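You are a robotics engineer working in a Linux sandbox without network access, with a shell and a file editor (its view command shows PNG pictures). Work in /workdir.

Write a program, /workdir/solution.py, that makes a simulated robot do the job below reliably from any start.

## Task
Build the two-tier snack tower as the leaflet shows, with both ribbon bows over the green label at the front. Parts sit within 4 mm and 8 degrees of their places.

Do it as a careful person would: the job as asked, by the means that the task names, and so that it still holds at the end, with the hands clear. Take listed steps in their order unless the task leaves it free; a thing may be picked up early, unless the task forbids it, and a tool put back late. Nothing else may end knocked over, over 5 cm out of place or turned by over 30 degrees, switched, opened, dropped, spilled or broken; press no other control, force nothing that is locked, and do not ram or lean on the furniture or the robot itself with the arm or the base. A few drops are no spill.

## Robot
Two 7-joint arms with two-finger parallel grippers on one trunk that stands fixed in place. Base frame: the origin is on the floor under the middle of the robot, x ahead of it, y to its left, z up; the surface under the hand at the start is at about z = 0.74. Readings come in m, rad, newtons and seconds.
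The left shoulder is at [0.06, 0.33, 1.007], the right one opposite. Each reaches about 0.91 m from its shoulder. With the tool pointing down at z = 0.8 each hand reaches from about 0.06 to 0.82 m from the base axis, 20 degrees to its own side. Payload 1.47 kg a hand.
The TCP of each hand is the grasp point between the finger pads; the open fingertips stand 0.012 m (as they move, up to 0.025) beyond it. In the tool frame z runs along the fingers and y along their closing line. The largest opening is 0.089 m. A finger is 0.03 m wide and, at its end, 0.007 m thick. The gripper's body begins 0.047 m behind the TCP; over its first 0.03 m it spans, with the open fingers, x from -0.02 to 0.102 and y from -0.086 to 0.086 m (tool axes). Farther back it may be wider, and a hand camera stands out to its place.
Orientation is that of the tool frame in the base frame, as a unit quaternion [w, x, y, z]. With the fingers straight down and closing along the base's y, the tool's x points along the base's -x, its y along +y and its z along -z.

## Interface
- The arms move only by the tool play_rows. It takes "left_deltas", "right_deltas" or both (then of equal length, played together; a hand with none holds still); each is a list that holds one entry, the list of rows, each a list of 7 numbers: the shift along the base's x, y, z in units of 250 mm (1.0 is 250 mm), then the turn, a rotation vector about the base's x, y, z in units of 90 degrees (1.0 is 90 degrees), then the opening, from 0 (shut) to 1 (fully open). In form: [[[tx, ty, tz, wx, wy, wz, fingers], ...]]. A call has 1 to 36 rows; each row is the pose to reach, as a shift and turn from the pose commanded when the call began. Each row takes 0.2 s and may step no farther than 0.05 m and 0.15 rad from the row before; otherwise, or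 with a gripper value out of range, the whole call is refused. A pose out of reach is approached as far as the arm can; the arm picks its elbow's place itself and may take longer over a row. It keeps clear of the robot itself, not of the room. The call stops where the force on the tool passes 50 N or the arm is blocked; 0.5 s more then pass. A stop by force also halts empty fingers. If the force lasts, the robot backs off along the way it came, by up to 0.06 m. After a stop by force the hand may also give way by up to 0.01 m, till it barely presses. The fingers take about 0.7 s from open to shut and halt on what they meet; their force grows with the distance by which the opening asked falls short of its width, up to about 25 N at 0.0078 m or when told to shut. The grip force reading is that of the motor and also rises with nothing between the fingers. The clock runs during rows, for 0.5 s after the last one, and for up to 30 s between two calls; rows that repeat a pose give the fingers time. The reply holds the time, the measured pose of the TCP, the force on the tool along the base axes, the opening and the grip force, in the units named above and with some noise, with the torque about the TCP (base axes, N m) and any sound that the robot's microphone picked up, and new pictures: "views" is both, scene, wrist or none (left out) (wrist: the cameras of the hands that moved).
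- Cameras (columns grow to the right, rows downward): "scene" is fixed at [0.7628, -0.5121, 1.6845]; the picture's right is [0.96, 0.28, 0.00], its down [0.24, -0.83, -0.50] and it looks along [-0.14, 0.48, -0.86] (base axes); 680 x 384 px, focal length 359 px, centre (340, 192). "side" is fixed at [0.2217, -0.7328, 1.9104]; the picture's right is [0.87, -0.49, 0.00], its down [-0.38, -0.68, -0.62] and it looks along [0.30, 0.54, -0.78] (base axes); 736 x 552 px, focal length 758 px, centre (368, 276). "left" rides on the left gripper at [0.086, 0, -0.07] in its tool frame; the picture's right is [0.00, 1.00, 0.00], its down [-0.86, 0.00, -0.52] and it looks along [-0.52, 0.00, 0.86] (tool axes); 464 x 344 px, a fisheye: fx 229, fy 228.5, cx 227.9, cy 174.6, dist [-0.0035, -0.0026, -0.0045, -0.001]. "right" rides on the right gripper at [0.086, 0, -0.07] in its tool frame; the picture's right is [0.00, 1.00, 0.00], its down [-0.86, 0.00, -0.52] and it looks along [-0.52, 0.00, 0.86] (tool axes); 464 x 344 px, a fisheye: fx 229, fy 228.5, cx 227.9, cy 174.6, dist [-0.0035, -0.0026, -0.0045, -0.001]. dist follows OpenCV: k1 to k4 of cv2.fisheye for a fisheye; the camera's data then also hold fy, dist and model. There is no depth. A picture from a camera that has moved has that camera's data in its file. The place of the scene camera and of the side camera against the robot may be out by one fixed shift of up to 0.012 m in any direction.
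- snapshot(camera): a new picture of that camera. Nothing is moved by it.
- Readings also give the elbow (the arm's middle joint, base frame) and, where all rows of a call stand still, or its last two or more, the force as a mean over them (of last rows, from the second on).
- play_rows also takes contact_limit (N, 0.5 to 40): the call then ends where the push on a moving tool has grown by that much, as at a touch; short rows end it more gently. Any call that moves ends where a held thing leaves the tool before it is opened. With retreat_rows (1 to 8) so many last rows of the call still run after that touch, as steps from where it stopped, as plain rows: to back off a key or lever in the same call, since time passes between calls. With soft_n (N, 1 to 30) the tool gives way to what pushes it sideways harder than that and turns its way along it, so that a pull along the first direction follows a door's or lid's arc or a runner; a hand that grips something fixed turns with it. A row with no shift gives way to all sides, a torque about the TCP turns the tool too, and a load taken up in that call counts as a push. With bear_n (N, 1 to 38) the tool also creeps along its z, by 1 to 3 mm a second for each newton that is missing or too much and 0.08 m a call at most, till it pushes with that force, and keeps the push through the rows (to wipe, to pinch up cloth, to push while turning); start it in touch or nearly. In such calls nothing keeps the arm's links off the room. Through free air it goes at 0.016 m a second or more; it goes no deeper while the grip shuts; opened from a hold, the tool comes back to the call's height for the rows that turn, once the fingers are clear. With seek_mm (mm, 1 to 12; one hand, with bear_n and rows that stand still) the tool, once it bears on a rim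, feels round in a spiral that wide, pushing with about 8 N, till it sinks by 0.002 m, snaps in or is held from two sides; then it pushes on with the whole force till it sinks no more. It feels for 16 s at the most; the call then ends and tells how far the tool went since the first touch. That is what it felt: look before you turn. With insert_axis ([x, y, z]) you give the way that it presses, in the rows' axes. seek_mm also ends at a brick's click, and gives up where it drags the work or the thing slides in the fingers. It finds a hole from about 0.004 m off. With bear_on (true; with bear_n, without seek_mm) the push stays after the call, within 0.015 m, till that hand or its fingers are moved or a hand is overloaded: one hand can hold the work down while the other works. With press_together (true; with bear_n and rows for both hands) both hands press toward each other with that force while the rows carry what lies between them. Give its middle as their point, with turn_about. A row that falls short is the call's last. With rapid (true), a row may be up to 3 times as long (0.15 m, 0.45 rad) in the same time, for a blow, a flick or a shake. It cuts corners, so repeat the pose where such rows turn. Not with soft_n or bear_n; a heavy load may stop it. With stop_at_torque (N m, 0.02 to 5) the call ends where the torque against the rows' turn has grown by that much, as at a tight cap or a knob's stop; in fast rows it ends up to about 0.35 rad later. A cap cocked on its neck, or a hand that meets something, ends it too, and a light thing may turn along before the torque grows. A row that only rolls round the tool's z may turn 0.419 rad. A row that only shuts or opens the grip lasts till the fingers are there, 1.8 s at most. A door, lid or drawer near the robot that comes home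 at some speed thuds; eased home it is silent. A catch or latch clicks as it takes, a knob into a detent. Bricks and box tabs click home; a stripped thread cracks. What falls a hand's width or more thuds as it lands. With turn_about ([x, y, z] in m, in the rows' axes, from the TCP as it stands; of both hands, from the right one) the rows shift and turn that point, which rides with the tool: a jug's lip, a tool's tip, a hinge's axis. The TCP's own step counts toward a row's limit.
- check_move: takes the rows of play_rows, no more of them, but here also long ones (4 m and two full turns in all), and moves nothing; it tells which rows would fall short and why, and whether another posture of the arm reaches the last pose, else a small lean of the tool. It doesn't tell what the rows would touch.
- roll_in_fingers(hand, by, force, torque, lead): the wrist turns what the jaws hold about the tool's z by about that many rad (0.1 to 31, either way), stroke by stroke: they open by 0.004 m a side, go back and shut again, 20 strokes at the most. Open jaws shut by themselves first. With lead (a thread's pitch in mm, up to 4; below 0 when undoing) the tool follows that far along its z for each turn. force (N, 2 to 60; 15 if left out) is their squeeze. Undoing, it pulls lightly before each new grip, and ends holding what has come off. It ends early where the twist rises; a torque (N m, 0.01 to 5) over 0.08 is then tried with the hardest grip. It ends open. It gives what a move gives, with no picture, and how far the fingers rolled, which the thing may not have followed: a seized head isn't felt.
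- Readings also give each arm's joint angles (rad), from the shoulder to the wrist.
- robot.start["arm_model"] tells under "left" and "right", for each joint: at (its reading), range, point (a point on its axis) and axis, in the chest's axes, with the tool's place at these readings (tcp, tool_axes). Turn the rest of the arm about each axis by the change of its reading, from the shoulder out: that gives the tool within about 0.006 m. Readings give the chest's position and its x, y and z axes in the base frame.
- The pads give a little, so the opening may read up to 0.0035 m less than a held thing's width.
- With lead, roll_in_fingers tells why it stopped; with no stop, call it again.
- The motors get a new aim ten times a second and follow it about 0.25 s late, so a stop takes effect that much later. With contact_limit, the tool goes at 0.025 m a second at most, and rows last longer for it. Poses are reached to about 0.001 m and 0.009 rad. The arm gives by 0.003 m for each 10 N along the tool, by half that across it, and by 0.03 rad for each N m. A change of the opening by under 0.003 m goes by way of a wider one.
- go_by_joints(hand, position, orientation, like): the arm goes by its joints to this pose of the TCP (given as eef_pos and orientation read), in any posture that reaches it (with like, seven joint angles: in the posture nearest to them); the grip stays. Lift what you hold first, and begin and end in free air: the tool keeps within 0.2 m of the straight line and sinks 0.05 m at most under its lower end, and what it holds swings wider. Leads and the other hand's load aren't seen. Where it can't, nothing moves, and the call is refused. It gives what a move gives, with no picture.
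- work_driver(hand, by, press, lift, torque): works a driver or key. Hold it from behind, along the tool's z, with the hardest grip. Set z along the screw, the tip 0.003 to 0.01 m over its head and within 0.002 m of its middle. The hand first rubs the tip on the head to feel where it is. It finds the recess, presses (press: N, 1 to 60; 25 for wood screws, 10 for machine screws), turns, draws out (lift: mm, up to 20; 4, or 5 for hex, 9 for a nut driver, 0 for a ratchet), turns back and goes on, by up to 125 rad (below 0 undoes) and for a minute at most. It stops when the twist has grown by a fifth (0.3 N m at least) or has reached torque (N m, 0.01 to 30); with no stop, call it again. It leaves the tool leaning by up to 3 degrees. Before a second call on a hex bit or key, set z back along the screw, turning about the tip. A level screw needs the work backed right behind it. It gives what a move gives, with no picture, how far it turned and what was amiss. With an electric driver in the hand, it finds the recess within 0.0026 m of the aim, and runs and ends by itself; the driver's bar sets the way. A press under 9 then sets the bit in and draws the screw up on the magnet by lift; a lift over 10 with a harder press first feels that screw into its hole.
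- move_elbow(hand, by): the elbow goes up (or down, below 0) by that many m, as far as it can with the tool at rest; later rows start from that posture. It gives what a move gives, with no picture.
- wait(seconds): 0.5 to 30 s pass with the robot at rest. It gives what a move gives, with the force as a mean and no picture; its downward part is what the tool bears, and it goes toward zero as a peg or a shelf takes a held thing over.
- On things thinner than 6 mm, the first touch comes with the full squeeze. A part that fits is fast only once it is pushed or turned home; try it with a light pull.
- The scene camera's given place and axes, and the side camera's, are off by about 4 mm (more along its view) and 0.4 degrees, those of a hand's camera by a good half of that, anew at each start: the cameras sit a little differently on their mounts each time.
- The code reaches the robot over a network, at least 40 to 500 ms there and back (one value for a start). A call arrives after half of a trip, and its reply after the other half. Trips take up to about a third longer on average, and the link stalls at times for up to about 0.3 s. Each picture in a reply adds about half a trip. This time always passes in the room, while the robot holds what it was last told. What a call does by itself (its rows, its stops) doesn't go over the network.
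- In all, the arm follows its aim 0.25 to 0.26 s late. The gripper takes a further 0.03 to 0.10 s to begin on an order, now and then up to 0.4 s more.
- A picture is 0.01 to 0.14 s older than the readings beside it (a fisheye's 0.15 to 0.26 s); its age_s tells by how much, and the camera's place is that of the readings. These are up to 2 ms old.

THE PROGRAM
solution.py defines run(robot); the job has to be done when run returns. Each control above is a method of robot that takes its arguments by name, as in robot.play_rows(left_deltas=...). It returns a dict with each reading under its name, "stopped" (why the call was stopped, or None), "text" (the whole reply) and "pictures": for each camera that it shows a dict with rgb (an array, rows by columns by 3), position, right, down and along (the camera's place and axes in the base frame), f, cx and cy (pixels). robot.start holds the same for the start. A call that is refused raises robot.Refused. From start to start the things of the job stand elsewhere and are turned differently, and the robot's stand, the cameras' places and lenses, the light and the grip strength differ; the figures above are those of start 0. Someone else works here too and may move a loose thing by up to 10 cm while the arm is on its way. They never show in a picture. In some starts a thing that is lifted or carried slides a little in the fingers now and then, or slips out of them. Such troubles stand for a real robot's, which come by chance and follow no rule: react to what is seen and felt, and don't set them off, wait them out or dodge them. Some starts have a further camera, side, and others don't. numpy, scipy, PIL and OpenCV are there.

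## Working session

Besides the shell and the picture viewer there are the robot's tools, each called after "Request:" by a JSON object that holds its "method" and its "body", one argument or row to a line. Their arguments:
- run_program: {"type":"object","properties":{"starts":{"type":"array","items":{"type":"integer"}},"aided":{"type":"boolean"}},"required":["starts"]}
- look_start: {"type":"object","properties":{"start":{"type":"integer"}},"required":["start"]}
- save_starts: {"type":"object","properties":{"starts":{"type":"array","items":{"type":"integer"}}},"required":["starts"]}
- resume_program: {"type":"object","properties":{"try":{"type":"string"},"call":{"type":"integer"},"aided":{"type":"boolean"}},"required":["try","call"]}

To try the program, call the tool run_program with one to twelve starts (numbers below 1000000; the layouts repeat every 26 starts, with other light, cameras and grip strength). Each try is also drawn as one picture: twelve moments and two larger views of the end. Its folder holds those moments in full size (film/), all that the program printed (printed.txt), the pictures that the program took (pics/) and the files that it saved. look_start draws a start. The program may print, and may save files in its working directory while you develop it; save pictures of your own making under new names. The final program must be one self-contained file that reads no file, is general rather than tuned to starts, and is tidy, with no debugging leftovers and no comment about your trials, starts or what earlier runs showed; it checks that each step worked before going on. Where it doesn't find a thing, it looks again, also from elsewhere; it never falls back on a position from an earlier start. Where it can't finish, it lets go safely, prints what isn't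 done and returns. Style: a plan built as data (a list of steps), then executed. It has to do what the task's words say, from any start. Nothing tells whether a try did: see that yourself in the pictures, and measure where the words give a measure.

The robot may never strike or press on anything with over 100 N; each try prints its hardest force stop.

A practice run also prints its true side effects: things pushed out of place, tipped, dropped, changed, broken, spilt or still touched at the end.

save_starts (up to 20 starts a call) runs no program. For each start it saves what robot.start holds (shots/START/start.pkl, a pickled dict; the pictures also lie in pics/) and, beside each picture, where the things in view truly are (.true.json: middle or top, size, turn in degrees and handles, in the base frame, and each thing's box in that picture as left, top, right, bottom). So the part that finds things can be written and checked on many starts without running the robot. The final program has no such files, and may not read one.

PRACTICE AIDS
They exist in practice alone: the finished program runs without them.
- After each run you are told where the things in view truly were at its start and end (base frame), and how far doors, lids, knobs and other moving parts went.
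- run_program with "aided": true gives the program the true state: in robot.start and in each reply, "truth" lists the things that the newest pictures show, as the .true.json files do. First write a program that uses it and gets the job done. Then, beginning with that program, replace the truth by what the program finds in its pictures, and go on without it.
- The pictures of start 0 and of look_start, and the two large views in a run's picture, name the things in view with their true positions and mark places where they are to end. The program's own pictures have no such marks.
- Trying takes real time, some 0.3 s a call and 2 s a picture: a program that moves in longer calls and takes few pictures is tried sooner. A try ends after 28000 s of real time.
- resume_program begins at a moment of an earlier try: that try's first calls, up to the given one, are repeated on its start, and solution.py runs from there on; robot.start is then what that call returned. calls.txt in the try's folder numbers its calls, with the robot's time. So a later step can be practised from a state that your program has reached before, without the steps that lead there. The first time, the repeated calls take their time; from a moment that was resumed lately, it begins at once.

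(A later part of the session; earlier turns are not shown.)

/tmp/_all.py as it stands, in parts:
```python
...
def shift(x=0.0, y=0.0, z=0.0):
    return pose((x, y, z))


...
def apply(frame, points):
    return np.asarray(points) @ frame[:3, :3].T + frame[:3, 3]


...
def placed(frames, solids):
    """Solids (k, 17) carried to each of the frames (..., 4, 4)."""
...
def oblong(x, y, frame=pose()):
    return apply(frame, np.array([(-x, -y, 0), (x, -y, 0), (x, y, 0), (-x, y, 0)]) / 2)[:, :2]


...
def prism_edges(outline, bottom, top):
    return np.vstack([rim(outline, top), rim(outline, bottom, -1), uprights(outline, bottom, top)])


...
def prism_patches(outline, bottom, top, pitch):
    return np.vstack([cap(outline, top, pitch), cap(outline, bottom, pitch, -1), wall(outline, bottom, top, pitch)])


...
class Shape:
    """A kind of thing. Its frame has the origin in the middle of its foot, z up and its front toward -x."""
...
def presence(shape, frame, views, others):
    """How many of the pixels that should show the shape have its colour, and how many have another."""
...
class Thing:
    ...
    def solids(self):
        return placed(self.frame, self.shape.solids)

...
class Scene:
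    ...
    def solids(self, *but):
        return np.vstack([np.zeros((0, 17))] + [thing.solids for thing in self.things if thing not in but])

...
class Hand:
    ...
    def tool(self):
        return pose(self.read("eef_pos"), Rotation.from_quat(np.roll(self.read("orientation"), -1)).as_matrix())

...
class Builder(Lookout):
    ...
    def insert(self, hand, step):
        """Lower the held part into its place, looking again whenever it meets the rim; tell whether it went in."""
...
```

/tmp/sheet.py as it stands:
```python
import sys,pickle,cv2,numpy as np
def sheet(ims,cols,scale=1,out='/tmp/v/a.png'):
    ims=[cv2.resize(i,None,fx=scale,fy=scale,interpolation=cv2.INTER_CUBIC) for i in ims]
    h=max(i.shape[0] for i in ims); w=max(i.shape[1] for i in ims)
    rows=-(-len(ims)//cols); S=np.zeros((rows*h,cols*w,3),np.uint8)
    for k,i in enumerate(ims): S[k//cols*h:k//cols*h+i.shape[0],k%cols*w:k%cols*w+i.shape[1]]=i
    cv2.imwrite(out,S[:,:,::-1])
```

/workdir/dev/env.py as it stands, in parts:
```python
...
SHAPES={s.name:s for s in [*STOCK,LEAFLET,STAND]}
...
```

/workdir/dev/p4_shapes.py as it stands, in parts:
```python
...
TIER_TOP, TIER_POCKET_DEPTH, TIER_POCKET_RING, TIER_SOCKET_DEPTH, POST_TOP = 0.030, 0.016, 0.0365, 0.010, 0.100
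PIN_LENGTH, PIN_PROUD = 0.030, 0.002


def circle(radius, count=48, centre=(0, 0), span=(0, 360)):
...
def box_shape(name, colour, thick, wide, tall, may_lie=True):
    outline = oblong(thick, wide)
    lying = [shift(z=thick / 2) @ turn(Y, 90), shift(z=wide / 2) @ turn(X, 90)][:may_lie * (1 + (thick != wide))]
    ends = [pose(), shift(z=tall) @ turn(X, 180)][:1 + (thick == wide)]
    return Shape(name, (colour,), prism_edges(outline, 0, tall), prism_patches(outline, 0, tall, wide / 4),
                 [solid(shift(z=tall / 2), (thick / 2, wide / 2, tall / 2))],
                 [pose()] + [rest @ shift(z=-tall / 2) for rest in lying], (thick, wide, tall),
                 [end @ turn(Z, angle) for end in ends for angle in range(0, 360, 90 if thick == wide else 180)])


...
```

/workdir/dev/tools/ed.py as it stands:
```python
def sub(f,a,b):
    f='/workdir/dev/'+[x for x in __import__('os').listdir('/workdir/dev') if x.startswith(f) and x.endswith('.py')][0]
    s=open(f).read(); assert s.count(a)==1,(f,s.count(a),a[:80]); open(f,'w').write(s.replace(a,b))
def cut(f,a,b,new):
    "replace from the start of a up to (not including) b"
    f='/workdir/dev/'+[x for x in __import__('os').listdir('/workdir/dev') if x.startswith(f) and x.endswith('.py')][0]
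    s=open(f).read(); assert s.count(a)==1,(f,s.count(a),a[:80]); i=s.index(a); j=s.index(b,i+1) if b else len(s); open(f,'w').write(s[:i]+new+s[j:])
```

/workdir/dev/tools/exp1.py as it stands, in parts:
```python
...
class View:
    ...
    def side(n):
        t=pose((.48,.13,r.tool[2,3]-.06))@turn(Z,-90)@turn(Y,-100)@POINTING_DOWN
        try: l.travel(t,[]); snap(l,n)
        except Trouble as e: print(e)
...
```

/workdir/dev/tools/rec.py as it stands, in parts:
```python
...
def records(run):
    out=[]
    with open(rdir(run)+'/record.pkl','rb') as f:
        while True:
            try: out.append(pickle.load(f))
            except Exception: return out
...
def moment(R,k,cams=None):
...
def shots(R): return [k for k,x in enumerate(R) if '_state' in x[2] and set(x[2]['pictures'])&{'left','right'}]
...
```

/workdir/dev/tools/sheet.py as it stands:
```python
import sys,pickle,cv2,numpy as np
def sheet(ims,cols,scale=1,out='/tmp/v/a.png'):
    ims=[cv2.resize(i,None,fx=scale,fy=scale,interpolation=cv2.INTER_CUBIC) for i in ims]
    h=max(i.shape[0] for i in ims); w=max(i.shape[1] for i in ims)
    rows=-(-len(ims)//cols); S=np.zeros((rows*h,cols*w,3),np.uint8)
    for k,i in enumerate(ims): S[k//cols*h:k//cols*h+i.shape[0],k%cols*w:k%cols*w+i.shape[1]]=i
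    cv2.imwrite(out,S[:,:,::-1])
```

```bash
cd /workdir; cat dev/env.py; cut -c1-170 runs/012_start0/printed.txt | head -230
```

```text
import glob,pickle,sys,os,json
_src=''.join(open(f).read() for f in sorted(glob.glob('/workdir/dev/p[0-9]*_*.py')))
open('/tmp/_all.py','w').write(_src)
exec(compile(_src,'/tmp/_all.py','exec'))
np.set_printoptions(precision=4,suppress=True,linewidth=160)
sys.path.insert(0,'/workdir/dev/tools')
def start_of(s): return pickle.load(open(f'/workdir/shots/{s}/start.pkl','rb'))
def truth_of(s):
    out={}
    for f in sorted(glob.glob(f'/workdir/shots/{s%26}/pics/*.true.json')):
        for t in json.load(open(f))['things']: out[(t['name'],*np.round(t['centre'],2))]=t
    return list(out.values())
SETS={4:'007_start4',22:'007_start22',3:'008_start3',5:'008_start5',9:'008_start9',13:'008_start13',14:'008_start14',16:'008_start16',23:'008_start23'}
def raw_views(s): return pickle.load(open(f'/workdir/runs/{SETS[s]}/views.pkl','rb'))
def room_of(s):
    h=[t for t in truth_of(s) if 'hoop' in t['name']][0]['centre']
    return np.array([round(h[0]/.05-11.6)*.05+.62,round((h[1]+.04)/.05)*.05+.29,0])
def P(p): return {k:(np.array(v) if k in('position','right','down','along') else v) for k,v in p.items()}
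from sheet import sheet
def tool_of(st,h): return pose(st[f'{h}_eef_pos'],Rotation.from_quat(np.roll(st[f'{h}_orientation'],-1)).as_matrix())
def views_of(s):
    cams={'left':Camera(),'right':Camera()}; out=[]
    for tag,h,p,st in raw_views(s):
        v=View(p,cams[h],placed(tool_of(st,h),HOUSING[:2]+fingers(st[f'{h}_gripper_width']))); v.tag,v.side=tag,h; out.append(v)
    return out
def draw(v,items,k=3,crop=None,others=()):
    im=cv2.resize(v.image,None,fx=k,fy=k,interpolation=cv2.INTER_CUBIC); P_=[]
    for sh,f in items:
        e=visible_edges(sh,f,v,others)
        if not len(e): continue
        p=(v.project(apply(f,e[:,:3]))+.5)*k-.5; P_.append(p)
        for q in p: cv2.circle(im,tuple((q*4).round().astype(int).tolist()),4,(255,0,255),-1,cv2.LINE_AA,2)
    if crop and P_:
        c=(np.vstack(P_).min(0)+np.vstack(P_).max(0))/2; im=cv2.getRectSubPix(im,(crop,crop),(float(c[0]),float(c[1])))
    return im
def resid(shape,F,v,others=(),reach=2.5):
    e=visible_edges(shape,F,v,others)
    if not len(e): return e,np.zeros(0),np.zeros(0),np.zeros(0)
    w=moved(F,e); p=v.project(w[:,:3]); n=unit(v.project(w[:,:3]+.001*w[:,3:6])-p)[:,::-1]*[1,-1]
    out=np.where((np.abs(e[:,5])>.9)[:,None],unit(w[:,6:9]+w[:,9:12]),np.cross(w[:,3:6],F[:3,2])); g=((v.project(w[:,:3]+.001*out)-p)*n).sum(1)
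    m,s=find_edges(v,p,n,reach,shape.colours,1-e[:,12]); return e,m*np.sign(g),np.abs(g),s
def calibrate(s,V):
    b=[t for t in truth_of(s) if 'base' in t['name']][0]
    F=shift(*b['centre'][:2],MAT_TOP)@turn(Z,b['yaw']+90); out={}
    for h in('left','right'):
        vs=[v for v in V if v.side==h]
        f=fit(BASE,F,vs,reach=7,mount_spread=[.003]*3+[.005]*3); out[h]=fit(BASE,f.frame,vs,reach=3,mount_spread=[.003]*3+[.005]*3).frame
    return out
KIND={'pan':GREEN_PACK,'cho':BROWN_PACK,'tof':TOFFEE,'car':COLUMN}
def true_frame(t):
    sh=KIND[t['name'][:3]]; thick,wide,tall=sh.size; c=np.array(t['centre']); F=pose(c)@turn(Z,t['yaw']+90)
    if t['tilt']>5:
        h=t['foot_top_z'][1]-t['foot_top_z'][0]
        if abs(h-wide)<.002 and wide!=thick: F=pose(c)@turn(Z,t['yaw'])@turn(X,90)
        else: F=F@turn(Y,t['tilt'])
    return sh,F@shift(z=-tall/2)
PAL=np.array([(150,110,70),(60,90,200),(170,170,170),(255,255,255),(255,140,0),(90,30,10),(255,230,0),(0,200,0),(255,0,0),(30,30,30),(0,0,60)],np.uint8)
def crop(im,c,w,k): return cv2.resize(cv2.getRectSubPix(im,(w,w),(float(c[0]),float(c[1]))),None,fx=k,fy=k,interpolation=cv2.INTER_NEAREST if im.max()==255 and len(np.unique(im))<30 else cv2.INTER_CUBIC)
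def near_views(V,p,n):
    ok=[v for v in V if sample(v.labels,*v.project(np.array([p])).T,UNSEEN,cv2.INTER_NEAREST)[0,0]!=UNSEEN and (p-v.eye[:3,3])@v.eye[:3,2]>0]
    return sorted(ok,key=lambda v:np.linalg.norm(v.eye[:3,3]-p))[:n]
def closeups(V,p,items,n=3,w=100,k=3):
    out=[]
    for v in near_views(V,np.array(p),n):
        c=v.project(np.array([p]))[0]; big=draw(v,items,k)
        out.append(np.vstack([cv2.getRectSubPix(big,(w*k,w*k),(float(c[0]*k+1),float(c[1]*k+1))),crop(PAL[v.labels],c.round(),w,k)]))
    return out
SHAPES={s.name:s for s in [*STOCK,LEAFLET,STAND]}
def true_frames(s,V):
    out=[]
    for t in truth_of(s):
        if t['name'][:3] not in KIND: continue
        sh=KIND[t['name'][:3]]; thick,wide,tall=sh.size; c=np.array(t['centre']); h=t['foot_top_z'][1]-t['foot_top_z'][0]
        if t['tilt']<5: C=[pose(c)@turn(Z,t['yaw']+90)]
        else:
            edge=abs(h-wide)<.002 and wide!=thick
            C=[pose(c)@turn(Z,a)@(turn(X,90) if edge else turn(Y,t['tilt'])) for a in (np.arange(0,360,3) if edge else (t['yaw']+90,t['yaw']-90))]
        C=np.array([f@shift(z=-tall/2) for f in C])
        out.append((sh,C[coverage(sh.patches,C,V,[evidence(v.labels,sh.colours) for v in V])[0].argmax()]))
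    return out
[0] mat [ 0.6074 -0.0107  0.74  ]
[27] search base [0.5648 0.0082 0.781 ] 32377 0.95 0.76
[33] calibrated left 9 [0.5639 0.0081 0.749 ] 180 0.989 [-0.0005  0.0008 -0.0016]
[40] calibrated right 7 [0.5633 0.0083 0.749 ] 180 0.996 [ 0.0011 -0.0012 -0.0016]
[40] leaflet [0.18 0.01 0.  ] 0.0282 0.89
[40] search base [0.5636 0.0082 0.781 ] 118112 0.98 0.99
[40] search upper tier [ 0.6844 -0.1911  0.814 ] 21973 0.89 0.31
[40] search large hoop [ 0.5809 -0.3395  0.762 ] 11233 0.83 0.83
[40] search small hoop [ 0.586  -0.3396  0.762 ] 6129 0.84 0.83
[40] search green pack [0.5385 0.1647 0.795 ] 13275 0.91 0.7
[40] search green pack [0.7716 0.2794 0.7943] 6366 0.89 0.73
[40] search green pack [0.4877 0.3136 0.795 ] 5120 0.85 0.74
[40] search green pack [ 0.7493 -0.0496  0.795 ] 4197 0.85 0.78
[40] search brown pack [0.4586 0.2259 0.795 ] 8331 0.91 0.82
[40] search brown pack [0.7286 0.3371 0.795 ] 6504 0.91 0.74
[40] search brown pack [0.6006 0.3259 0.795 ] 5517 0.89 0.73
[40] search brown pack [0.844  0.2482 0.786 ] 3482 0.88 0.79
[40] search toffee bar [0.6646 0.1611 0.784 ] 8309 0.87 0.76
[40] search toffee bar [0.5701 0.2678 0.784 ] 4472 0.87 0.82
[40] search toffee bar [0.3333 0.0761 0.775 ] 2663 0.83 0.84
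[40] search toffee bar [0.4109 0.4193 0.775 ] 1162 0.86 0.78
[40] search crescent topper [ 0.7346 -0.3527  0.8029] 1253 0.73 0.57
[40] search card column [ 0.5037 -0.1589  0.796 ] 16417 0.89 0.78
[40] STEP the base with its label to the front 80.2
[43] label -0.0917 118 0
[43] STEP the column in the base's middle 115
[43] fetch right card column [ 0.5037 -0.1589  0.796 ] slant 8.54e-07 0.04 0.007 3.66e-09
[47] track card column [ 0.61 -0.28  0.  ] 0.837 0.727 88
[50] gripped 0 [-0.38 -0.05  0.1 ] 0.289 [ 0.  -1.  -0.6]
[54] track base [-0.55 -0.07  0.  ] 0.0458 0.987 299
[54] measure card column 0.867 60 0.933 [-0.55 -0.37  1.7 ] 0.595 [-1.18 -0.42  1.39] 0.638
[56] track base [ 0.35 -0.21  0.  ] 0.0356 1 274
[56] measure card column 0.883 60 0.9 [-0.18 -0.18  0.2 ] 0.148 [-1.11 -0.17 -0.3 ] 1.41
[56] off [ 0.73 -0.56 22.71] 0.388
[57] now [-0.78 -0.34 22.03] 0.466
[58] short right [0.001  0.     0.0174] stopped in row 5 (right hand): the force on the tool changed by as much as was asked; the  [0.6 0.  0.6]
[58] INSERT the column in the base's middle [-0.06  0.41 15.34] 0.332 [0.6 0.  0.6]
[60] track base [-0.19  0.11  0.  ] 0.017 0.996 252
[60] measure card column 0.922 51 0.941 [-0.12 -0.2   0.23] 0.0772 [-0.36 -0.21  0.18] 0.328
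[60] off [-0.37  1.08 18.41] 0.39
[61] now [-0.7  -0.29 18.18] 0.344
[62] short right [-0.0014 -0.001   0.0153] stopped in row 4 (right hand): the force on the tool changed by as much as was asked; the  [-1.   0.3 -0.4]
[62] INSERT the column in the base's middle [ 0.1  -0.49 14.18] 0.344 [-1.   0.3 -0.4]
[64] track base [ 0.4  -0.02  0.  ] 0.0281 1 262
[64] measure card column 0.9 50 1 [ 0.06  0.41 -0.39] 0.0701 [-1.1638  0.4317 -0.7135] 1.53
[64] off [ 0.11 -0.41 18.28] 0.408
[65] now [-0.43 -0.03 18.7 ] 0.531
[66] short right [-0.0006  0.0017  0.0177] stopped in row 4 (right hand): the force on the tool changed by as much as was asked; the  [0.1 0.1 0.4]
[66] INSERT the column in the base's middle [-0.49  0.63 15.61] 0.567 [0.1 0.1 0.4]
[67] off [-2.44 -0.13 18.8 ] 0.47
[68] now [-0.63  0.21 18.98] 0.382
[69] short right [ 0.0002 -0.0013  0.0172] stopped in row 3 (right hand): the force on the tool changed by as much as was asked; the  [-0.5 -1.3  0.2]
[69] INSERT the column in the base's middle [ 0.55  0.29 15.78] 0.406 [-0.5 -1.3  0.2]
[70] off [ 0.89 -1.65 19.88] 0.314
[71] now [ 1.17 -0.99 19.  ] 0.278
[72] short right [ 0.0003 -0.0017  0.0164] stopped in row 4 (right hand): the force on the tool changed by as much as was asked; the  [ 0.2 -0.7  0.2]
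[72] INSERT the column in the base's middle [ 0.43 -1.13 15.2 ] 0.327 [ 0.2 -0.7  0.2]
[73] off [ 1.57  1.41 19.4 ] 0.278
[74] now [-0.51  0.45 19.08] 0.314
[75] short right [-0.0004  0.0008  0.0169] stopped in row 4 (right hand): the force on the tool changed by as much as was asked; the  [ 1.1 -0.9  0.1]
[75] INSERT the column in the base's middle [ 0.34  0.11 14.98] 0.394 [ 1.1 -0.9  0.1]
[76] off [-1.2   1.85 19.08] 0.442
[77] now [ 0.87 -0.89 18.9 ] 0.278
[78] short right [ 0.001  -0.      0.0163] stopped in row 4 (right hand): the force on the tool changed by as much as was asked; the  [0.5 0.9 0.1]
[78] INSERT the column in the base's middle [ 0.43 -0.05 14.39] 0.196 [0.5 0.9 0.1]
[79] off [-1.39 -2.23 19.  ] 0.377
[80] now [-0.21  0.45 18.78] 0.314
[81] short right [-0.0003 -0.0008  0.0181] stopped in row 3 (right hand): the force on the tool changed by as much as was asked; the  [0.5 0.5 0.4]
[81] INSERT the column in the base's middle [-0.41  0.35 15.68] 0.314 [0.5 0.5 0.4]
[82] off [ 1.89 -1.45 20.08] 0.314
[83] now [-0.91 -0.8  19.4 ] 0.417
[84] short right [-0.0013 -0.0005  0.0178] stopped in row 3 (right hand): the force on the tool changed by as much as was asked; the  [-0.2 -0.9  0.3]
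[84] INSERT the column in the base's middle [-1.35 -0.64 16.1 ] 0.451 [-0.2 -0.9  0.3]
[85] off [ 1.29  0.3  19.2 ] 0.417
[86] now [ 0.39  0.55 19.68] 0.314
[87] short right [0.0014 0.001  0.0181] stopped in row 4 (right hand): the force on the tool changed by as much as was asked; the  [0.2 0.7 0.2]
[87] INSERT the column in the base's middle [ 0.49  0.65 16.48] 0.314 [0.2 0.7 0.2]
[88] off [ 1.39  2.35 20.98] 0.314
[89] now [ 0.37 -0.29 20.4 ] 0.278
[90] short right [-0.0002 -0.0003  0.0179] stopped in row 4 (right hand): the force on the tool changed by as much as was asked; the  [1.6 0.1 0.8]
[90] INSERT the column in the base's middle [ 0.25 -0.59 16.  ] 0.46 [1.6 0.1 0.8]
[91] off [-1.13  1.81 20.1 ] 0.278
[92] now [-1.3   0.41 20.19] 0.604
[93] short right [-0.0003  0.0004  0.0165] stopped in row 5 (right hand): the force on the tool changed by as much as was asked; the  [-0.3 -0.2 -1.1]
[93] INSERT the column in the base's middle [-0.32  0.11 14.28] 0.397 [-0.3 -0.2 -1.1]
[94] off [-2.86  0.65 19.68] 0.5
[95] now [ 0.35 -1.11 19.59] 0.412
[96] short right [-0.0004 -0.0015  0.019 ] stopped in row 3 (right hand): the force on the tool changed by as much as was asked; the  [-0.8 -0.3 -0.4]
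[96] INSERT the column in the base's middle [ 0.35 -1.01 15.69] 0.412 [-0.8 -0.3 -0.4]
[98] set down [ 0.3562 -0.0511  0.74  ] [ 0. -0.  1.] 0.693
[100] measure card column 0.951 61 0.951 [0.38 0.56 0.15] 0.184 [0.35 0.53 0.07] 0.34
[102] short right [0.     0.0005 0.0062] stopped in row 9 (right hand): the force on the tool changed by as much as was asked; the  [-0.2  0.1  0.1]
[102] down at [-0.78 -0.46 -1.56]
[106] track card column [-2.19 -0.24  0.  ] 0.206 0.693 88
[106] STEP the column in the base's middle 194
[106] fetch left card column [ 0.354  -0.0514  0.787 ] slant 8.54e-07 0.04 0.007 1.01e-09
[110] track card column [ 0.26 -0.49  0.  ] 0.433 0.659 88
[113] gripped -0.0003 [-0.23 -0.75  0.3 ] 0.0887 [ 0.2 -1.1  0. ]
[117] track base [-0.45  0.32  0.  ] 0.106 0.993 297
[117] measure card column 0.71 62 0.952 [0.94 0.02 3.3 ] 1.36 [-0.68 -0.06  7.28] 0.209
[119] track base [-0.37 -0.17  0.  ] 0.053 0.99 296
[119] measure card column 0.952 62 0.952 [-0.23 -0.26  0.01] 0.119 [-0.26 -0.29 -0.04] 0.084
[121] track base [0.58 0.02 0.  ] 0.00943 1 274
[121] measure card column 0.952 62 0.984 [-0.36  0.45 -0.42] 0.614 [-0.4617  0.4691 -0.5303] 0.759
[121] off [ 0.57 -1.61 23.55] 0.888
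[122] now [ 0.3   0.21 22.31] 0.249
[123] short left [ 0.0002 -0.0003  0.0179] stopped in row 5 (left hand): the force on the tool changed by as much as was asked; the c [-0.1 -0.3  0.2]
[123] INSERT the column in the base's middle [-0.4   0.61 15.71] 0.249 [-0.1 -0.3  0.2]
[125] track base [-0.49  0.39  0.  ] 0.264 1 260
[125] measure card column 0.968 62 0.935 [ 1.36 -0.06  0.08] 1.59 [ 1.4  -0.04  0.17] 1.71
[125] off [-1.1   1.43 19.54] 1.63
[126] now [-0.    0.27 19.38] 0.415
[127] short left [ 0.     -0.0001  0.0008] stopped in row 9 (left hand): the force on the tool changed by as much as was asked; the c [-1.3  0.  -0.1]
[127] INSERT the column in the base's middle [ 0.4929 -0.1241 -0.9094] 0.341 [-1.3  0.  -0.1]
[130] track base [-0.19  0.13  0.  ] 0.0356 1 274
[130] track card column [ 0.33  0.4  -1.21] 1.24 0.8 70
[130] STEP the green pack at the back of the base 232
[130] fetch right green pack [0.5385 0.1647 0.795 ] slant 1.21e-06 0.022 0.007 3.07e-05
[134] track green pack [-0.78  0.26  0.  ] 1.17 0.757 74
[137] gripped -0.0004 [-0.4432  0.0349  0.9   ] 0.0419 [-0.2  1.3  0.3]
[141] track base [-0.35  0.2   0.  ] 0.0381 0.988 255
[141] measure green pack 0.596 47 0.94 [1.29 1.37 1.97] 0.226 [-0.03  1.13  6.13] 1
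[143] track base [-0.2  -0.05  0.  ] 0.0632 1 259
[143] measure green pack 0.935 46 0.957 [-0.3  -1.71  0.29] 0.258 [-0.3  -1.77  0.32] 0.224
[145] track base [ 0.06 -0.36  0.  ] 0.123 0.995 189
[145] measure green pack 0.938 48 0.938 [ 1.57 -0.48 -0.44] 0.618 [ 1.59 -0.53 -0.74] 0.428
[145] off [ 0.42  2.51 23.2 ] 0.561
[146] now [-0.86 -0.15 21.41] 0.308
[147] INSERT the green pack at the back of the base [-0.14 -0.22 -1.4 ] 0.194 [0.6 0.  0.8]
[150] track base [0.08 0.09 0.  ] 0.0157 1 188
[150] track green pack [-0.0738 -0.0928 -0.5078] 0.741 0.917 60
[150] STEP the green pack at the right of the base 269
[150] fetch left green pack [0.4877 0.3136 0.795 ] slant 8.54e-07 0.038 0.007 0.0313
[154] track green pack [-0.28  0.3   0.  ] 0.246 0.795 78
[157] gripped -0.0009 [-0.3135  0.0061  0.9   ] 0.214 [-0.1 -0.2  0.8]
[161] track base [0.7  0.04 0.  ] 0.0499 0.995 183
[161] measure green pack 0.963 54 1 [-1.19  0.6   1.92] 0.641 [-1.4   0.65  2.57] 0.93
[163] track base [-0.09  0.21  0.  ] 0.0334 1 132
[163] measure green pack 0.963 54 0.963 [-0.7   0.09  0.19] 0.307 [-0.75  0.1   0.28] 0.286
[163] off [ 0.01  0.19 24.11] 0.346
[164] now [-1.77  0.26 20.91] 0.425
[165] short left [-0.0003  0.0006  0.0068] stopped in row 9 (left hand): the force on the tool changed by as much as was asked; the c [ 0.2  0.6 -0.2]
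[165] INSERT the green pack at the right of the base [0.67 1.3  4.71] 0.335 [ 0.2  0.6 -0.2]
[167] track base [-0.03 -0.26  0.  ] 0.0808 1 133
[167] measure green pack 0.9 40 0.95 [0.48 0.09 0.26] 0.202 [1.32 0.11 0.9 ] 1.09
[167] off [0.44 1.21 8.35] 0.245
[168] now [0.04 0.11 8.85] 0.245
[169] INSERT the green pack at the right of the base [ 0.756  -0.068  -0.8612] 0.497 [0.5 3.  0.6]
[172] track base [-0.07 -0.69  0.  ] 0.003 1 143
[172] track green pack [ 0.5341  0.3005 -0.5524] 0.388 0.917 60
[172] STEP the green pack at the left of the base 301
[172] fetch right green pack [ 0.7493 -0.0496  0.795 ] slant 15 0.038 0.007 0.000219
[176] track green pack [ 0.23 -0.03  0.  ] 0.795 0.744 78
[179] gripped -0.0005 [-0.56  0.23  0.26] 0.164 [-1.2  0.8 -0.2]
[183] track base [-0.59 -0.16  0.  ] 0.0335 1 125
[183] measure green pack 0.654 52 0.815 [0.5  0.09 1.52] 0.313 [-1.69 -0.41  5.58] 1.08
[185] track base [-0.41  0.24  0.  ] 0.0566 1 147
[185] measure green pack 0.833 54 0.855 [-0.32 -0.09  0.26] 0.0107 [-0.84 -0.09  1.25] 0.0453
[187] track base [ 0.46 -0.03  0.  ] 0.0209 0.98 100
[187] measure green pack 0.964 55 0.964 [ 0.68 -0.04  2.23] 1.15 [ 0.51 -0.07  3.02] 1.48
[187] off [ 0.24  1.25 21.28] 1.18
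[188] now [-0.    0.25 21.34] 0.219
[189] short right [0.0005 0.0002 0.0148] stopped in row 6 (right hand): the force on the tool changed by as much as was asked; the  [ 0.3  0.4 -0.2]
[189] INSERT the green pack at the left of the base [ 0.4   0.35 12.64] 0.219 [ 0.3  0.4 -0.2]
[191] track base [ 0.2  -0.06  0.  ] 0.0892 1 87
[191] measure green pack 0.955 44 1 [-0.86  0.45  0.28] 0.0745 [-0.441   0.3758  0.9945] 0.54
[191] off [ 0.44 -0.16 15.97] 0.134
[192] now [ 0.44 -0.26 15.97] 0.134
[193] INSERT the green pack at the left of the base [ 0.06 -0.58 -1.83] 0.401 [-0.4 -0.3  0.8]
[196] track base [-0.25 -0.05  0.  ] 0.0641 1 108
[196] track green pack [-0.31 -1.32 -0.59] 1.01 0.9 60
[196] STEP the green pack at the front of the base 335
[196] fetch left green pack [0.7716 0.2794 0.7943] slant 15.2 0.022 0.007 0.00139
[200] track green pack [-0.23 -0.57 -0.21] 1.34 0.892 74
[203] gripped -0.0003 [ 1.09 -0.93  0.05] 0.204 [ 0.6 -0.3  1. ]
[208] track base [0.32 0.01 0.  ] 0.0328 1 135
[208] measure green pack 1 44 1 [-0.3789 -0.2442  1.162 ] 0.293 [-0.59 -0.43  1.33] 0.447
[210] track base [ 0.28 -0.02  0.  ] 0.00129 1 75
[210] measure green pack 0.932 44 0.977 [1.19 0.04 0.3 ] 0.745 [0.9706 0.0461 0.7845] 0.883
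[210] off [-0.87  1.59 22.7 ] 0.902
[211] now [ 0.46 -0.28 22.36] 0.255
[212] INSERT the green pack at the front of the base [-0.27 -0.46 -1.75] 0.427 [-0.3 -1.2  0.6]
[216] track base [-0.02 -0.13  0.  ] 0.0399 1 108
[216] track green pack [-0.24 -1.54 -0.06] 0.287 0.883 60
[216] STEP the brown pack at the back right of the base 365
[216] fetch left brown pack [0.6006 0.3259 0.795 ] slant 8.54e-07 0.022 0.007 3.05e-07
[220] track brown pack [-0.47  0.19  0.  ] 0.0436 0.946 74
[223] gripped -0.0008 [ 1.34 -0.93 -0.6 ] 0.247 [ 0.1  0.3 -0.7]
[227] track base [0.0351 0.0332 0.    ] 0.0217 1 126
[227] measure brown pack 0.75 44 0.886 [0.1971 0.0634 1.0676] 0.516 [-0.11 -0.19  1.69] 1.04
[229] track base [-0.05  0.1   0.  ] 0.0641 0.991 107
[229] measure brown pack 0.966 29 0.966 [0.04 0.12 0.01] 0.0832 [ 0.04  0.06 -0.01] 0.172
[229] off [ 0.75  0.26 22.93] 0.318
[230] now [-0.83 -0.48 21.73] 0.534
[231] short left [-0.0001 -0.0014  0.0183] stopped in row 4 (left hand): the force on the tool changed by as much as was asked; the c [-0.4  0.  -0.2]
[231] INSERT the brown pack at the back right of the base [-0.43 -0.38 16.53] 0.534 [-0.4  0.  -0.2]
[233] track base [-0.25 -0.18  0.  ] 0.0446 1 109
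[233] measure brown pack 0.857 28 1 [ 1.68  0.02 -0.42] 0.922 [-3.1  -0.49  0.05] 2.63
[233] off [ 2.54  1.88 20.02] 2.62
[234] now [ 0.24  0.59 20.86] 0.472
[235] short left [0.0001 0.0009 0.0181] stopped in row 5 (left hand): the force on the tool changed by as much as was asked; the c [0.1 0.9 0.1]
[235] INSERT the brown pack at the back right of the base [ 0.21  0.07 15.75] 0.338 [0.1 0.9 0.1]
[237] track base [0.44 0.13 0.  ] 0.115 1 109
[237] measure brown pack 0.929 28 0.929 [ 0.4  -0.38 -0.36] 0.49 [ 3.04 -0.04 -1.45] 1.39
[237] off [-0.45 -1.22 19.71] 0.707
[238] now [ 0.36 -0.32 19.82] 0.394
[239] short left [-0.      0.0002  0.0176] stopped in row 4 (left hand): the force on the tool changed by as much as was asked; the c [ 0.7 -0.5  0.9]
[239] INSERT the brown pack at the back right of the base [ 0.24  0.51 15.93] 0.064 [ 0.7 -0.5  0.9]
[240] off [-1.46  0.41 19.73] 0.064
[241] now [-0.06 -0.29 19.53] 0.064
[242] short left [-0.0002 -0.0005  0.0178] stopped in row 4 (left hand): the force on the tool changed by as much as was asked; the c [0.3 0.6 0.4]
[242] INSERT the brown pack at the back right of the base [ 0.34 -0.29 16.23] 0.064 [0.3 0.6 0.4]
[243] off [ 1.54 -1.49 20.23] 0.064
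[244] now [-0.96 -0.19 20.03] 0.064
[245] short left [-0.0009 -0.      0.0179] stopped in row 4 (left hand): the force on the tool changed by as much as was asked; the c [0.8 0.9 0.4]
[245] INSERT the brown pack at the back right of the base [ 0.06 -0.16 16.12] 0.123 [0.8 0.9 0.4]
[246] off [ 1.44  1.61 20.53] 0.064
[247] now [ 0.64  0.21 20.13] 0.064
[248] short left [ 0.0006 -0.      0.0183] stopped in row 4 (left hand): the force on the tool changed by as much as was asked; the c [ 0.1 -0.6 -0.1]
[248] INSERT the brown pack at the back right of the base [ 0.14 -0.79 16.33] 0.064 [ 0.1 -0.6 -0.1]
[249] off [-1.93  1.7  19.54] 0.527
[250] now [ 0.18 -0.69 20.32] 0.408
[251] short left [-0.0001  0.001   0.018 ] stopped in row 4 (left hand): the force on the tool changed by as much as was asked; the c [0.2 1.1 0.6]
[251] INSERT the brown pack at the back right of the base [ 0.28  0.01 16.02] 0.408 [0.2 1.1 0.6]
[252] off [-1.84 -1.32 20.32] 0.394
[253] now [ 0.19 -0.53 19.93] 0.186
[254] short left [ 0.0008 -0.001   0.018 ] stopped in row 4 (left hand): the force on the tool changed by as much as was asked; the c [-0.2  0.7 -0.1]
[254] INSERT the brown pack at the back right of the base [ 0.49  0.17 16.13] 0.186 [-0.2  0.7 -0.1]
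[255] off [ 0.89 -2.64 20.63] 0.186
[256] now [ 0.27  0.49 20.33] 0.0786
```

View /workdir/start0/pics/000_side.png

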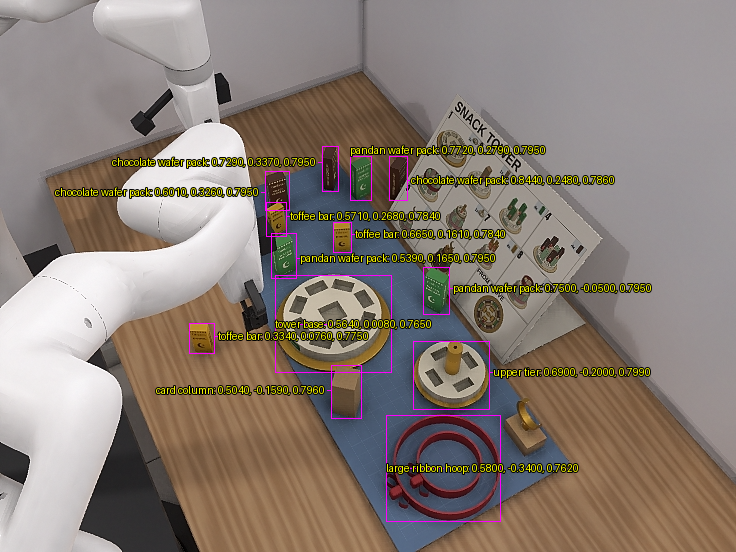

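```bash
cd /workdir; grep -v -E '^\[[0-9]+\] (off|now|short|track base)' runs/012_start0/printed.txt | cut -c1-150 | sed -n '150,230p'; echo ------; cat solution.py | tail -50; cat runs/013_start0/printed.txt | cut -c1-400 | head -30
```

```text
[340] INSERT the brown pack at the front right of the base [ 0.62 -0.04 15.95] 0.159 [-0.9  1.5  0. ]
[343] INSERT the brown pack at the front right of the base [-0.37 -0.29 16.75] 0.228 [0.7 0.  0.8]
[346] INSERT the brown pack at the front right of the base [ 0.31  0.76 16.87] 0.417 [0.5 0.1 0.7]
[349] INSERT the brown pack at the front right of the base [-0.24 -1.07 15.95] 0.338 [-1.2 -0.7 -0.1]
[352] INSERT the brown pack at the front right of the base [ 0.    0.28 -1.35] 0.185 [ 0.9 -0.7 -0.1]
[355] track brown pack [-0.12  1.1  -0.19] 0.434 0.857 49
[355] STEP the brown pack at the front left of the base 540
[355] fetch left brown pack [0.844  0.2482 0.786 ] slant 45 0.038 0.007 0.131
[359] track brown pack [0.41 0.35 0.  ] 0.358 0.705 78
[362] gripped -0.0007 [ 0.05 -0.06 -0.23] 0.21 [0.8 0.4 0.3]
[364] set down [ 0.3212 -0.0511  0.74  ] [-0. -0.  1.] 45
[367] measure brown pack 0.917 12 1 [ 0.2   0.13 -0.02] 0.0397 [-1.39  0.51  0.51] 0.656
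[369] down at [-0.43  0.14  0.39]
[373] track brown pack [-1.09 -0.06  0.  ] 0.318 0.962 78
[373] STEP the brown pack at the front left of the base 570
[373] fetch left brown pack [ 0.3201 -0.0512  0.786 ] slant 0 0.022 0.007 1.65e-05
[377] track brown pack [0.25 0.32 0.  ] 0.315 0.986 74
[380] gripped -0.0002 [ 0.37  0.16 -0.4 ] 0.255 [-0.5  0.7  0.8]
[384] measure brown pack 0.886 44 0.886 [-0.4   0.04  1.3 ] 0.0399 [-0.46  0.02  1.78] 0.528
[386] measure brown pack 0.655 29 0.9 [ 2.9   0.24 -0.56] 1.7 [ 0.0633 -0.1251  1.1553] 1.26
[388] INSERT the brown pack at the front left of the base [ 0.93 -0.28 15.67] 0.167 [-0.1 -0.2  1.1]
[390] measure brown pack 0.846 26 0.852 [ 0.45  0.15 -0.38] 0.292 [ 1.22  0.16 -0.71] 0.602
[392] INSERT the brown pack at the front left of the base [-0.01  0.4  15.77] 0.175 [-1.1  0.5  0.2]
[394] measure brown pack 0.8 25 0.857 [ 0.16  0.05 -0.  ] 0.0207 [ 5.41  0.53 -0.42] 4.87
[396] INSERT the brown pack at the front left of the base [ 0.41 -0.82  4.87] 0.313 [ 0.  -0.1 -1.1]
[399] INSERT the brown pack at the front left of the base [-0.79 -0.41  5.17] 0.217 [-2.5 -2.1 -0.2]
[402] INSERT the brown pack at the front left of the base [ 0.1146 -0.2629 -1.141 ] 0.152 [-0.7 -2.   0.5]
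[405] track brown pack [ 0.0052  0.7303 -0.5946] 0.677 0.918 49
[405] STEP the large hoop round the packs 612
[405] fetch right large hoop [ 0.5809 -0.3395  0.762 ] slant 15 0.058 0.008 2.65
[409] track large hoop [-0.56 -0.34  0.  ] 1.33 0.944 196
[412] gripped 0.0001 [ 0.01 -0.15 -0.08] 0.0831 [ 0.1 -0.4  0. ]
[416] gone brown pack [0.6106 0.0545 0.8083] 778 650
Trouble with the large hoop round the packs: the brown pack is not where it was.
[424] STEP the large hoop round the packs 642
[427] measure large hoop 0.899 148 0.919 [-0.06  0.27 -0.17] 0.345 [-0.24  0.23 -0.21] 0.808
[429] gone brown pack [ 0.608  -0.0388  0.8084] 720 564
Trouble with the large hoop round the packs: the brown pack is not where it was.
[437] STEP the large hoop round the packs 662
[440] measure large hoop 0.926 149 0.919 [-2.09 -1.09  4.24] 2.68 [-2.12 -1.06  4.24] 2.61
[442] measure large hoop 0.906 149 0.926 [0.04 0.18 0.39] 0.278 [-0.05  0.16  0.37] 0.12
[444] measure large hoop 0.906 149 0.926 [ 0.12 -0.42 -0.15] 0.181 [ 0.05 -0.42 -0.18] 0.301
[446] INSERT the large hoop round the packs [ 0.3037 -0.0494 -0.6138] 0.221 [-0.1 -0.8  1. ]
[450] track large hoop [ 0.59  0.68 -0.01] 0.727 0.81 21
[450] STEP the upper tier on the column 684
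[450] fetch right upper tier [ 0.6844 -0.1911  0.814 ] slant 0 0.026 0.01 6.95e-06
[453] track upper tier [0.45 0.64 0.  ] 0.507 0.147 204
Trouble with the upper tier on the column: the upper tier looks different from close by.
[460] search upper tier [ 0.6898 -0.2003  0.814 ] 10761 0.93 0.85
[460] STEP the upper tier on the column 699
[460] fetch right upper tier [ 0.6898 -0.2003  0.814 ] slant 1.21e-06 0.026 0.01 9.05e-07
[463] track upper tier [-1.09  0.93  0.  ] 0.0471 0.897 203
[466] gripped 0 [-0.5  -0.07  0.5 ] 0.162 [-0.2 -0.1  0.4]
[470] gone brown pack [0.61   0.0541 0.8083] 0 250
[470] gone large hoop [0.5539 0.0089 0.794 ] 111 153
Trouble with the upper tier on the column: the brown pack is not where it was.
[477] STEP the upper tier on the column 728
[480] gone brown pack [0.61   0.0541 0.8083] 0 227
Trouble with the upper tier on the column: the brown pack is not where it was.
[487] STEP the upper tier on the column 747
[490] gone brown pack [0.61   0.0541 0.8083] 0 224
Trouble with the upper tier on the column: the brown pack is not where it was.
[497] STEP the upper tier on the column 765
[500] gone brown pack [0.61   0.0541 0.8083] 0 264
Trouble with the upper tier on the column: the brown pack is not where it was.
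[507] STEP the upper tier on the column 782
[510] gone brown pack [0.61   0.0541 0.8083] 0 249
[510] gone large hoop [0.5539 0.0089 0.794 ] 112 124
Trouble with the upper tier on the column: the brown pack is not where it was.
[517] STEP the upper tier on the column 799
[520] gone brown pack [0.61   0.0541 0.8083] 0 266
Trouble with the upper tier on the column: the brown pack is not where it was.
[527] STEP the upper tier on the column 817
[530] gone brown pack [0.61   0.0541 0.8083] 0 212
Trouble with the upper tier on the column: the brown pack is not where it was.
[537] STEP the upper tier on the column 834
[540] gone brown pack [0.61   0.0541 0.8083] 0 245
Trouble with the upper tier on the column: the brown pack is not where it was.
[547] set down [ 0.3212 -0.0861  0.74  ] [0. 0. 1.] 8.54e-07
[550] measure upper tier 0.945 146 0.959 [ 0.56 -0.82  0.26] 2.87 [ 0.49 -0.82  0.21] 3.11
[552] down at [-1.1283 -0.6254  1.0508]
------
import numpy as np
def run(robot):
    s=robot.start
    h='right' if s['right_gripper_width']<0.06 and s['right_grip_force']>10 else 'left'
    def show(tag,r): print(tag,r['clock'],np.round(np.array(r[h+'_eef_pos'])*1e3,1),r[h+'_force'],r['stopped'],'|',[l for l in r.get('text','').split('\n') if not l.startswith(('left','right','clock','chest'))])
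    show('start',s)
    w=0
    r=robot.play_rows(**{h+'_deltas':[[[0,0,0,0,0,0,0]]*5]},bear_n=5,seek_mm=4,insert_axis=[0,0,-1]); show('seek',r)
    r=robot.wait(seconds=.5); show('wait',r)
    r=robot.play_rows(**{h+'_deltas':[[[0,0,0,0,0,0,s[h+'_gripper_width']/.089+.1]]]}); show('open',r)
start 139.7 [564.   10.9 877.3] [1.0, -0.9, 0.9] stopped in row 5 (right hand): the force on the tool changed by as much as was asked; the commanded pose now lies on the row's line, as far along as the tool got | ["stopped in row 5 (right hand): the force on the tool changed by as much as was asked; the commanded pose now lies on the row's line, as far along as the tool got"]
seek 143.6 [564.8  10.5 861. ] [-0.2, -0.4, 0.1] stopped in row 5 (right hand): it sank and bears again, or is held from two sides; the commanded pose is now the measured one | ['the right tool went since the first touch: [0.0005, -0.0001, -0.0161]', 'stopped in row 5 (right hand): it sank and bears again, or is held from two sides; the commanded pose is now the measured one']
wait 144.6 [564.8  10.5 861. ] [0.4, 0.2, 0.2] None | []
open 145.6 [564.8  10.5 861. ] [0.5, -0.4, -1.2] None | []
```

```bash
cd /workdir/dev; cat > /tmp/t1.py <<'EOF'
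import sys; sys.path.insert(0,'/workdir/dev/tools')
from rec import *
import copy
def shrunk(sh,d,dz):
    s=copy.copy(sh); t,w,h=sh.size; s.edges=prism_edges(oblong(t-2*d,w-2*d),dz,h-dz); return s
rows=[]
for run in ('012_start0','012_start5'):
    R=records(run); prev=None; cams={}
    for k in shots(R):
        st=R[k][2]['_state']; side=[x for x in R[k][2]['pictures']][0]; held=st['hands'][side][1]
        if held and not prev and SHAPES[held[0]] in BOXES:
            b,h,v=moment(R,k,cams); sh=h.held.shape; tool=h.tool; exp=tool@h.held.frame; out=[]
            for d,dz in ((0,0),(.00015,.00015),(.0003,.0003),(.0003,0)):
                f=fit(shrunk(sh,d,dz),exp,[v],(.004,.0007,.004,.006,.01,.006),b.scene.solids(),pivot=tool@shift(z=.012))
                e=apply(inv(tool)@f.frame,sh.middle)-apply(h.held.frame,sh.middle); out+=[*(e*1e3).round(1),round(f.support,2)]
            print(run[-2:],k,side[0],sh.name[:5],round(h.width,3),f.count,np.array(out)); rows.append(out)
        prev=held
rows=np.array(rows); print(np.median(rows[rows[:,2]<3.3],0))
EOF
python3 /tmp/t1.py
```

```text
t0 54 r card  0.04 60 [-1.1  -0.3   1.8   0.88 -0.4  -0.3   1.1   0.87  0.2  -0.3   0.4   0.87  0.1  -0.3   0.7   0.83]
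t0 117 l card  0.04 61 [-1.    0.    4.1   0.62 -0.2   0.    3.3   0.61  0.5   0.    2.6   0.57  0.5   0.    2.9   0.72]
t0 141 r green 0.022 47 [-0.5   1.2   5.3   0.9   0.2   1.2   4.6   0.87  0.9   1.1   3.7   0.87  0.7   1.1   4.    0.87]
t0 161 l green 0.037 51 [-1.8   0.5   2.2   0.98 -1.2   0.5   1.4   0.96 -0.5   0.5   0.5   0.98 -0.6   0.5   0.8   0.98]
t0 183 r green 0.037 51 [-2.5  -0.5   5.1   0.8  -1.8  -0.5   4.4   0.78 -1.1  -0.5   3.8   0.82 -1.1  -0.5   3.8   0.84]
t0 208 l green 0.022 41 [-0.7 -0.1  1.3  1.  -0.1 -0.1  0.5  1.   0.7 -0.1 -0.3  1.   0.5 -0.1  0.   1. ]
t0 227 l brown 0.021 41 [-0.    0.1   0.9   0.73  0.3   0.1   0.4   0.83  0.9   0.1  -0.3   0.88  0.7   0.1   0.1   0.88]
t0 272 r brown 0.022 41 [-2.1   0.1   1.3   0.89 -1.4   0.1   0.5   0.85 -0.8   0.1  -0.2   0.88 -1.1   0.1   0.3   0.9 ]
t0 319 l brown 0.022 42 [-1.    0.6   1.    0.91 -0.4   0.6   0.3   0.98  0.3   0.6  -0.5   0.98  0.1   0.6  -0.1   0.98]
t0 367 l brown 0.037 11 [-0.1   0.2   0.4   0.92 -0.    0.4   0.6   1.    0.3   0.4   0.3   1.    0.2   0.4   0.4   1.  ]
t0 384 l brown 0.022 43 [-0.7   0.1   1.6   0.86 -0.1   0.    0.8   0.88  0.7   0.   -0.1   0.93  0.7   0.    0.2   0.93]
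t5 64 l card  0.04 61 [-0.7  -0.1   1.4   0.85 -0.2  -0.2   0.8   0.85  0.4  -0.2   0.1   0.89  0.3  -0.2   0.5   0.9 ]
t5 110 l green 0.022 43 [-0.4   0.1   2.1   0.89  0.4   0.1   1.2   0.91  1.1   0.1   0.4   0.88  0.8   0.1   0.9   0.88]
t5 127 l green 0.038 51 [-1.4  -0.3   1.8   0.96 -0.8  -0.3   1.1   0.96 -0.2  -0.2   0.4   0.98 -0.3  -0.2   0.7   0.98]
t5 158 l green 0.022 41 [-0.9  -0.   -0.2   0.89 -0.3   0.   -0.8   0.93  0.2  -0.   -1.5   0.95  0.   -0.   -1.1   0.95]
t5 195 l green 0.037 40 [-1.7   0.2   5.3   0.77 -1.4   0.1   4.9   0.71 -1.1  -0.    4.4   0.7  -0.3   0.5  -0.6   0.78]
t5 215 l green 0.037 40 [-1.1   0.    1.7   0.88 -1.    0.    1.3   0.88 -0.5   0.    0.7   0.88 -0.6   0.1   1.    0.93]
t5 234 r green 0.021 44 [-3.5   1.    1.8   0.96 -2.6   1.    0.9   0.93 -2.    1.    0.2   0.93 -2.2   1.    0.5   0.93]
t5 256 l brown 0.022 41 [-1.9   0.2   1.3   0.93 -1.1   0.2   0.5   0.93 -0.5   0.2  -0.2   0.9  -0.6   0.2   0.1   0.9 ]
t5 318 l brown 0.022 42 [-1.1  -0.4   1.3   0.89 -0.5  -0.4   0.5   0.93  0.2  -0.4  -0.3   0.95  0.1  -0.4   0.1   0.95]
t5 335 l brown 0.021 41 [-1.4   0.    1.1   0.89 -0.4   0.    0.2   0.9   0.3   0.   -0.6   0.9   0.1   0.   -0.2   0.9 ]
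t5 356 l brown 0.022 43 [-0.5   0.1   1.4   0.91 -0.1   0.2   0.8   0.93  0.6   0.2   0.    0.95  0.4   0.2   0.4   0.95]
t5 402 l brown 0.021 43 [-1.4   0.5   2.    1.   -0.6   0.5   1.1   0.98  0.2   0.5   0.3   0.98  0.1   0.5   0.6   0.98]
t5 413 l brown 0.021 43 [-1.3   0.3   1.9   1.   -0.5   0.3   1.1   1.    0.3   0.3   0.2   0.98  0.1   0.2   0.5   0.98]
t5 423 l brown 0.021 44 [-1.2   0.4   2.1   1.   -0.4   0.4   1.3   1.    0.4   0.4   0.5   1.    0.2   0.4   0.8   0.98]
t5 433 l brown 0.021 44 [-0.8   0.3   2.1   0.98  0.    0.3   1.2   0.95  0.8   0.3   0.4   0.95  0.7   0.3   0.7   0.95]
t5 446 l brown 0.021 44 [-0.8  0.3  0.7  1.   0.1  0.3 -0.2  1.   0.9  0.3 -1.1  1.   0.7  0.3 -0.8  1. ]
t5 456 l brown 0.021 44 [-0.6  -0.    0.1   1.    0.2  -0.   -0.7   1.    1.   -0.   -1.5   0.98  0.8  -0.   -1.2   0.98]
t5 466 l brown 0.021 44 [-0.7   0.    0.3   0.98  0.1  -0.   -0.6   1.    0.9  -0.   -1.4   0.98  0.7  -0.   -1.1   1.  ]
t5 476 l brown 0.021 44 [-0.6   0.1  -0.1   0.98  0.2   0.1  -0.9   0.98  0.9   0.   -1.7   0.98  0.8   0.   -1.4   0.98]
t5 486 l brown 0.021 44 [-0.6   0.1   0.4   1.    0.2   0.1  -0.4   1.    0.9   0.   -1.2   0.98  0.8   0.   -0.9   0.98]
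t5 496 l brown 0.021 44 [-0.8  0.   0.3  1.  -0.1 -0.  -0.4  1.   0.7 -0.  -1.3  1.   0.6 -0.  -1.   1. ]
[-0.85   0.1    1.3    0.945 -0.25   0.1    0.55   0.955  0.35   0.05  -0.15   0.965  0.2    0.1    0.25   0.965]
```

```bash
cd /workdir/dev; python3 - <<'EOF'
import sys; sys.path.insert(0,'tools')
from ed import *
sub('p4','''    return Shape(name, (colour,), prism_edges(outline, 0, tall), prism_patches(outline, 0, tall, wide / 4),
''','''    edges = prism_edges(oblong(thick - 2 * ROUNDING, wide - 2 * ROUNDING), ROUNDING, tall - ROUNDING)
    return Shape(name, (colour,), edges, prism_patches(outline, 0, tall, wide / 4),
''')
sub('p4','PIN_LENGTH, PIN_PROUD = 0.030, 0.002\n','PIN_LENGTH, PIN_PROUD = 0.030, 0.002\nROUNDING = 0.00022\n')
EOF
cat > /tmp/t2.py <<'EOF'
import sys; sys.path.insert(0,'/workdir/dev/tools')
from rec import *
rng=np.random.default_rng(0); T=[];F=[]
for run in ('012_start0','012_start5'):
    R=records(run); cams={}
    for k in shots(R):
        b,h,v=moment(R,k,cams)
        for t in b.scene.all(*STOCK):
            oth=np.vstack([b.scene.solids(t),placed(h.tool,h.load)])
            r,w=presence(t.shape,t.frame,[v],oth)
            if w>max(80,.4*r):
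                f=fit(t.shape,t.frame,[v],np.array(SEATED_SPREAD),oth)
                if len(T)<60 and (k%4==0 or not t.step): print('true',run[-2:],k,t.shape.name,bool(t.step),round(r),round(w),round(f.support,2),f.count)
                T.append((r,w,f.support,f.count))
            if not t.step and r+w>150 and rng.random()<.3:
                a=rng.uniform(0,6.28); d=rng.uniform(.02,.1); fr=shift(d*np.cos(a),d*np.sin(a))@t.frame
                r,w=presence(t.shape,fr,[v],oth)
                if r+w>150:
                    f=fit(t.shape,fr,[v],np.array(SEATED_SPREAD),oth); F.append((list(STOCK).index(t.shape),d,r,w,f.support,f.count))
F=np.array(F)
for i,s in enumerate(STOCK):
    f=F[F[:,0]==i]
    if len(f): print(s.name,len(f),'flag',np.mean(f[:,3]>np.maximum(120,.7*f[:,2])).round(2),'supp pct',np.percentile(f[:,4],[50,90,100]).round(2))
EOF
python3 /tmp/t2.py | head -70
```

```text
true t0 134 brown pack False 689 288 0.9 51
true t0 416 brown pack True 989 536 1.0 15
true t0 416 brown pack True 778 650 0.81 16
true t0 424 brown pack True 461 409 0.92 48
true t0 440 brown pack True 1009 526 1.0 13
true t0 440 brown pack True 835 476 1.0 6
true t0 440 brown pack True 2098 852 0.81 47
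true t0 444 brown pack True 1152 584 1.0 20
true t0 456 brown pack True 26 98 0.71 7
true t0 456 large hoop True 185 312 0.85 55
true t0 480 brown pack True 0 227 0.78 23
true t0 480 brown pack True 839 381 0.91 56
true t0 500 brown pack True 0 264 0.68 22
true t0 500 brown pack True 840 400 0.86 56
true t0 520 brown pack True 857 383 0.89 56
true t0 520 brown pack True 0 266 0.74 23
base 53 flag 0.47 supp pct [0.2  0.34 0.41]
upper tier 27 flag 0.41 supp pct [0.27 0.37 0.45]
large hoop 13 flag 0.85 supp pct [0.23 0.32 0.34]
small hoop 26 flag 0.85 supp pct [0.2  0.31 0.4 ]
green pack 12 flag 0.92 supp pct [0.22 0.43 0.47]
brown pack 20 flag 0.65 supp pct [0.31 0.48 0.5 ]
toffee bar 89 flag 0.94 supp pct [0.2  0.39 0.77]
crescent topper 5 flag 1.0 supp pct [0.34 0.36 0.38]
card column 4 flag 1.0 supp pct [0.18 0.31 0.37]
```

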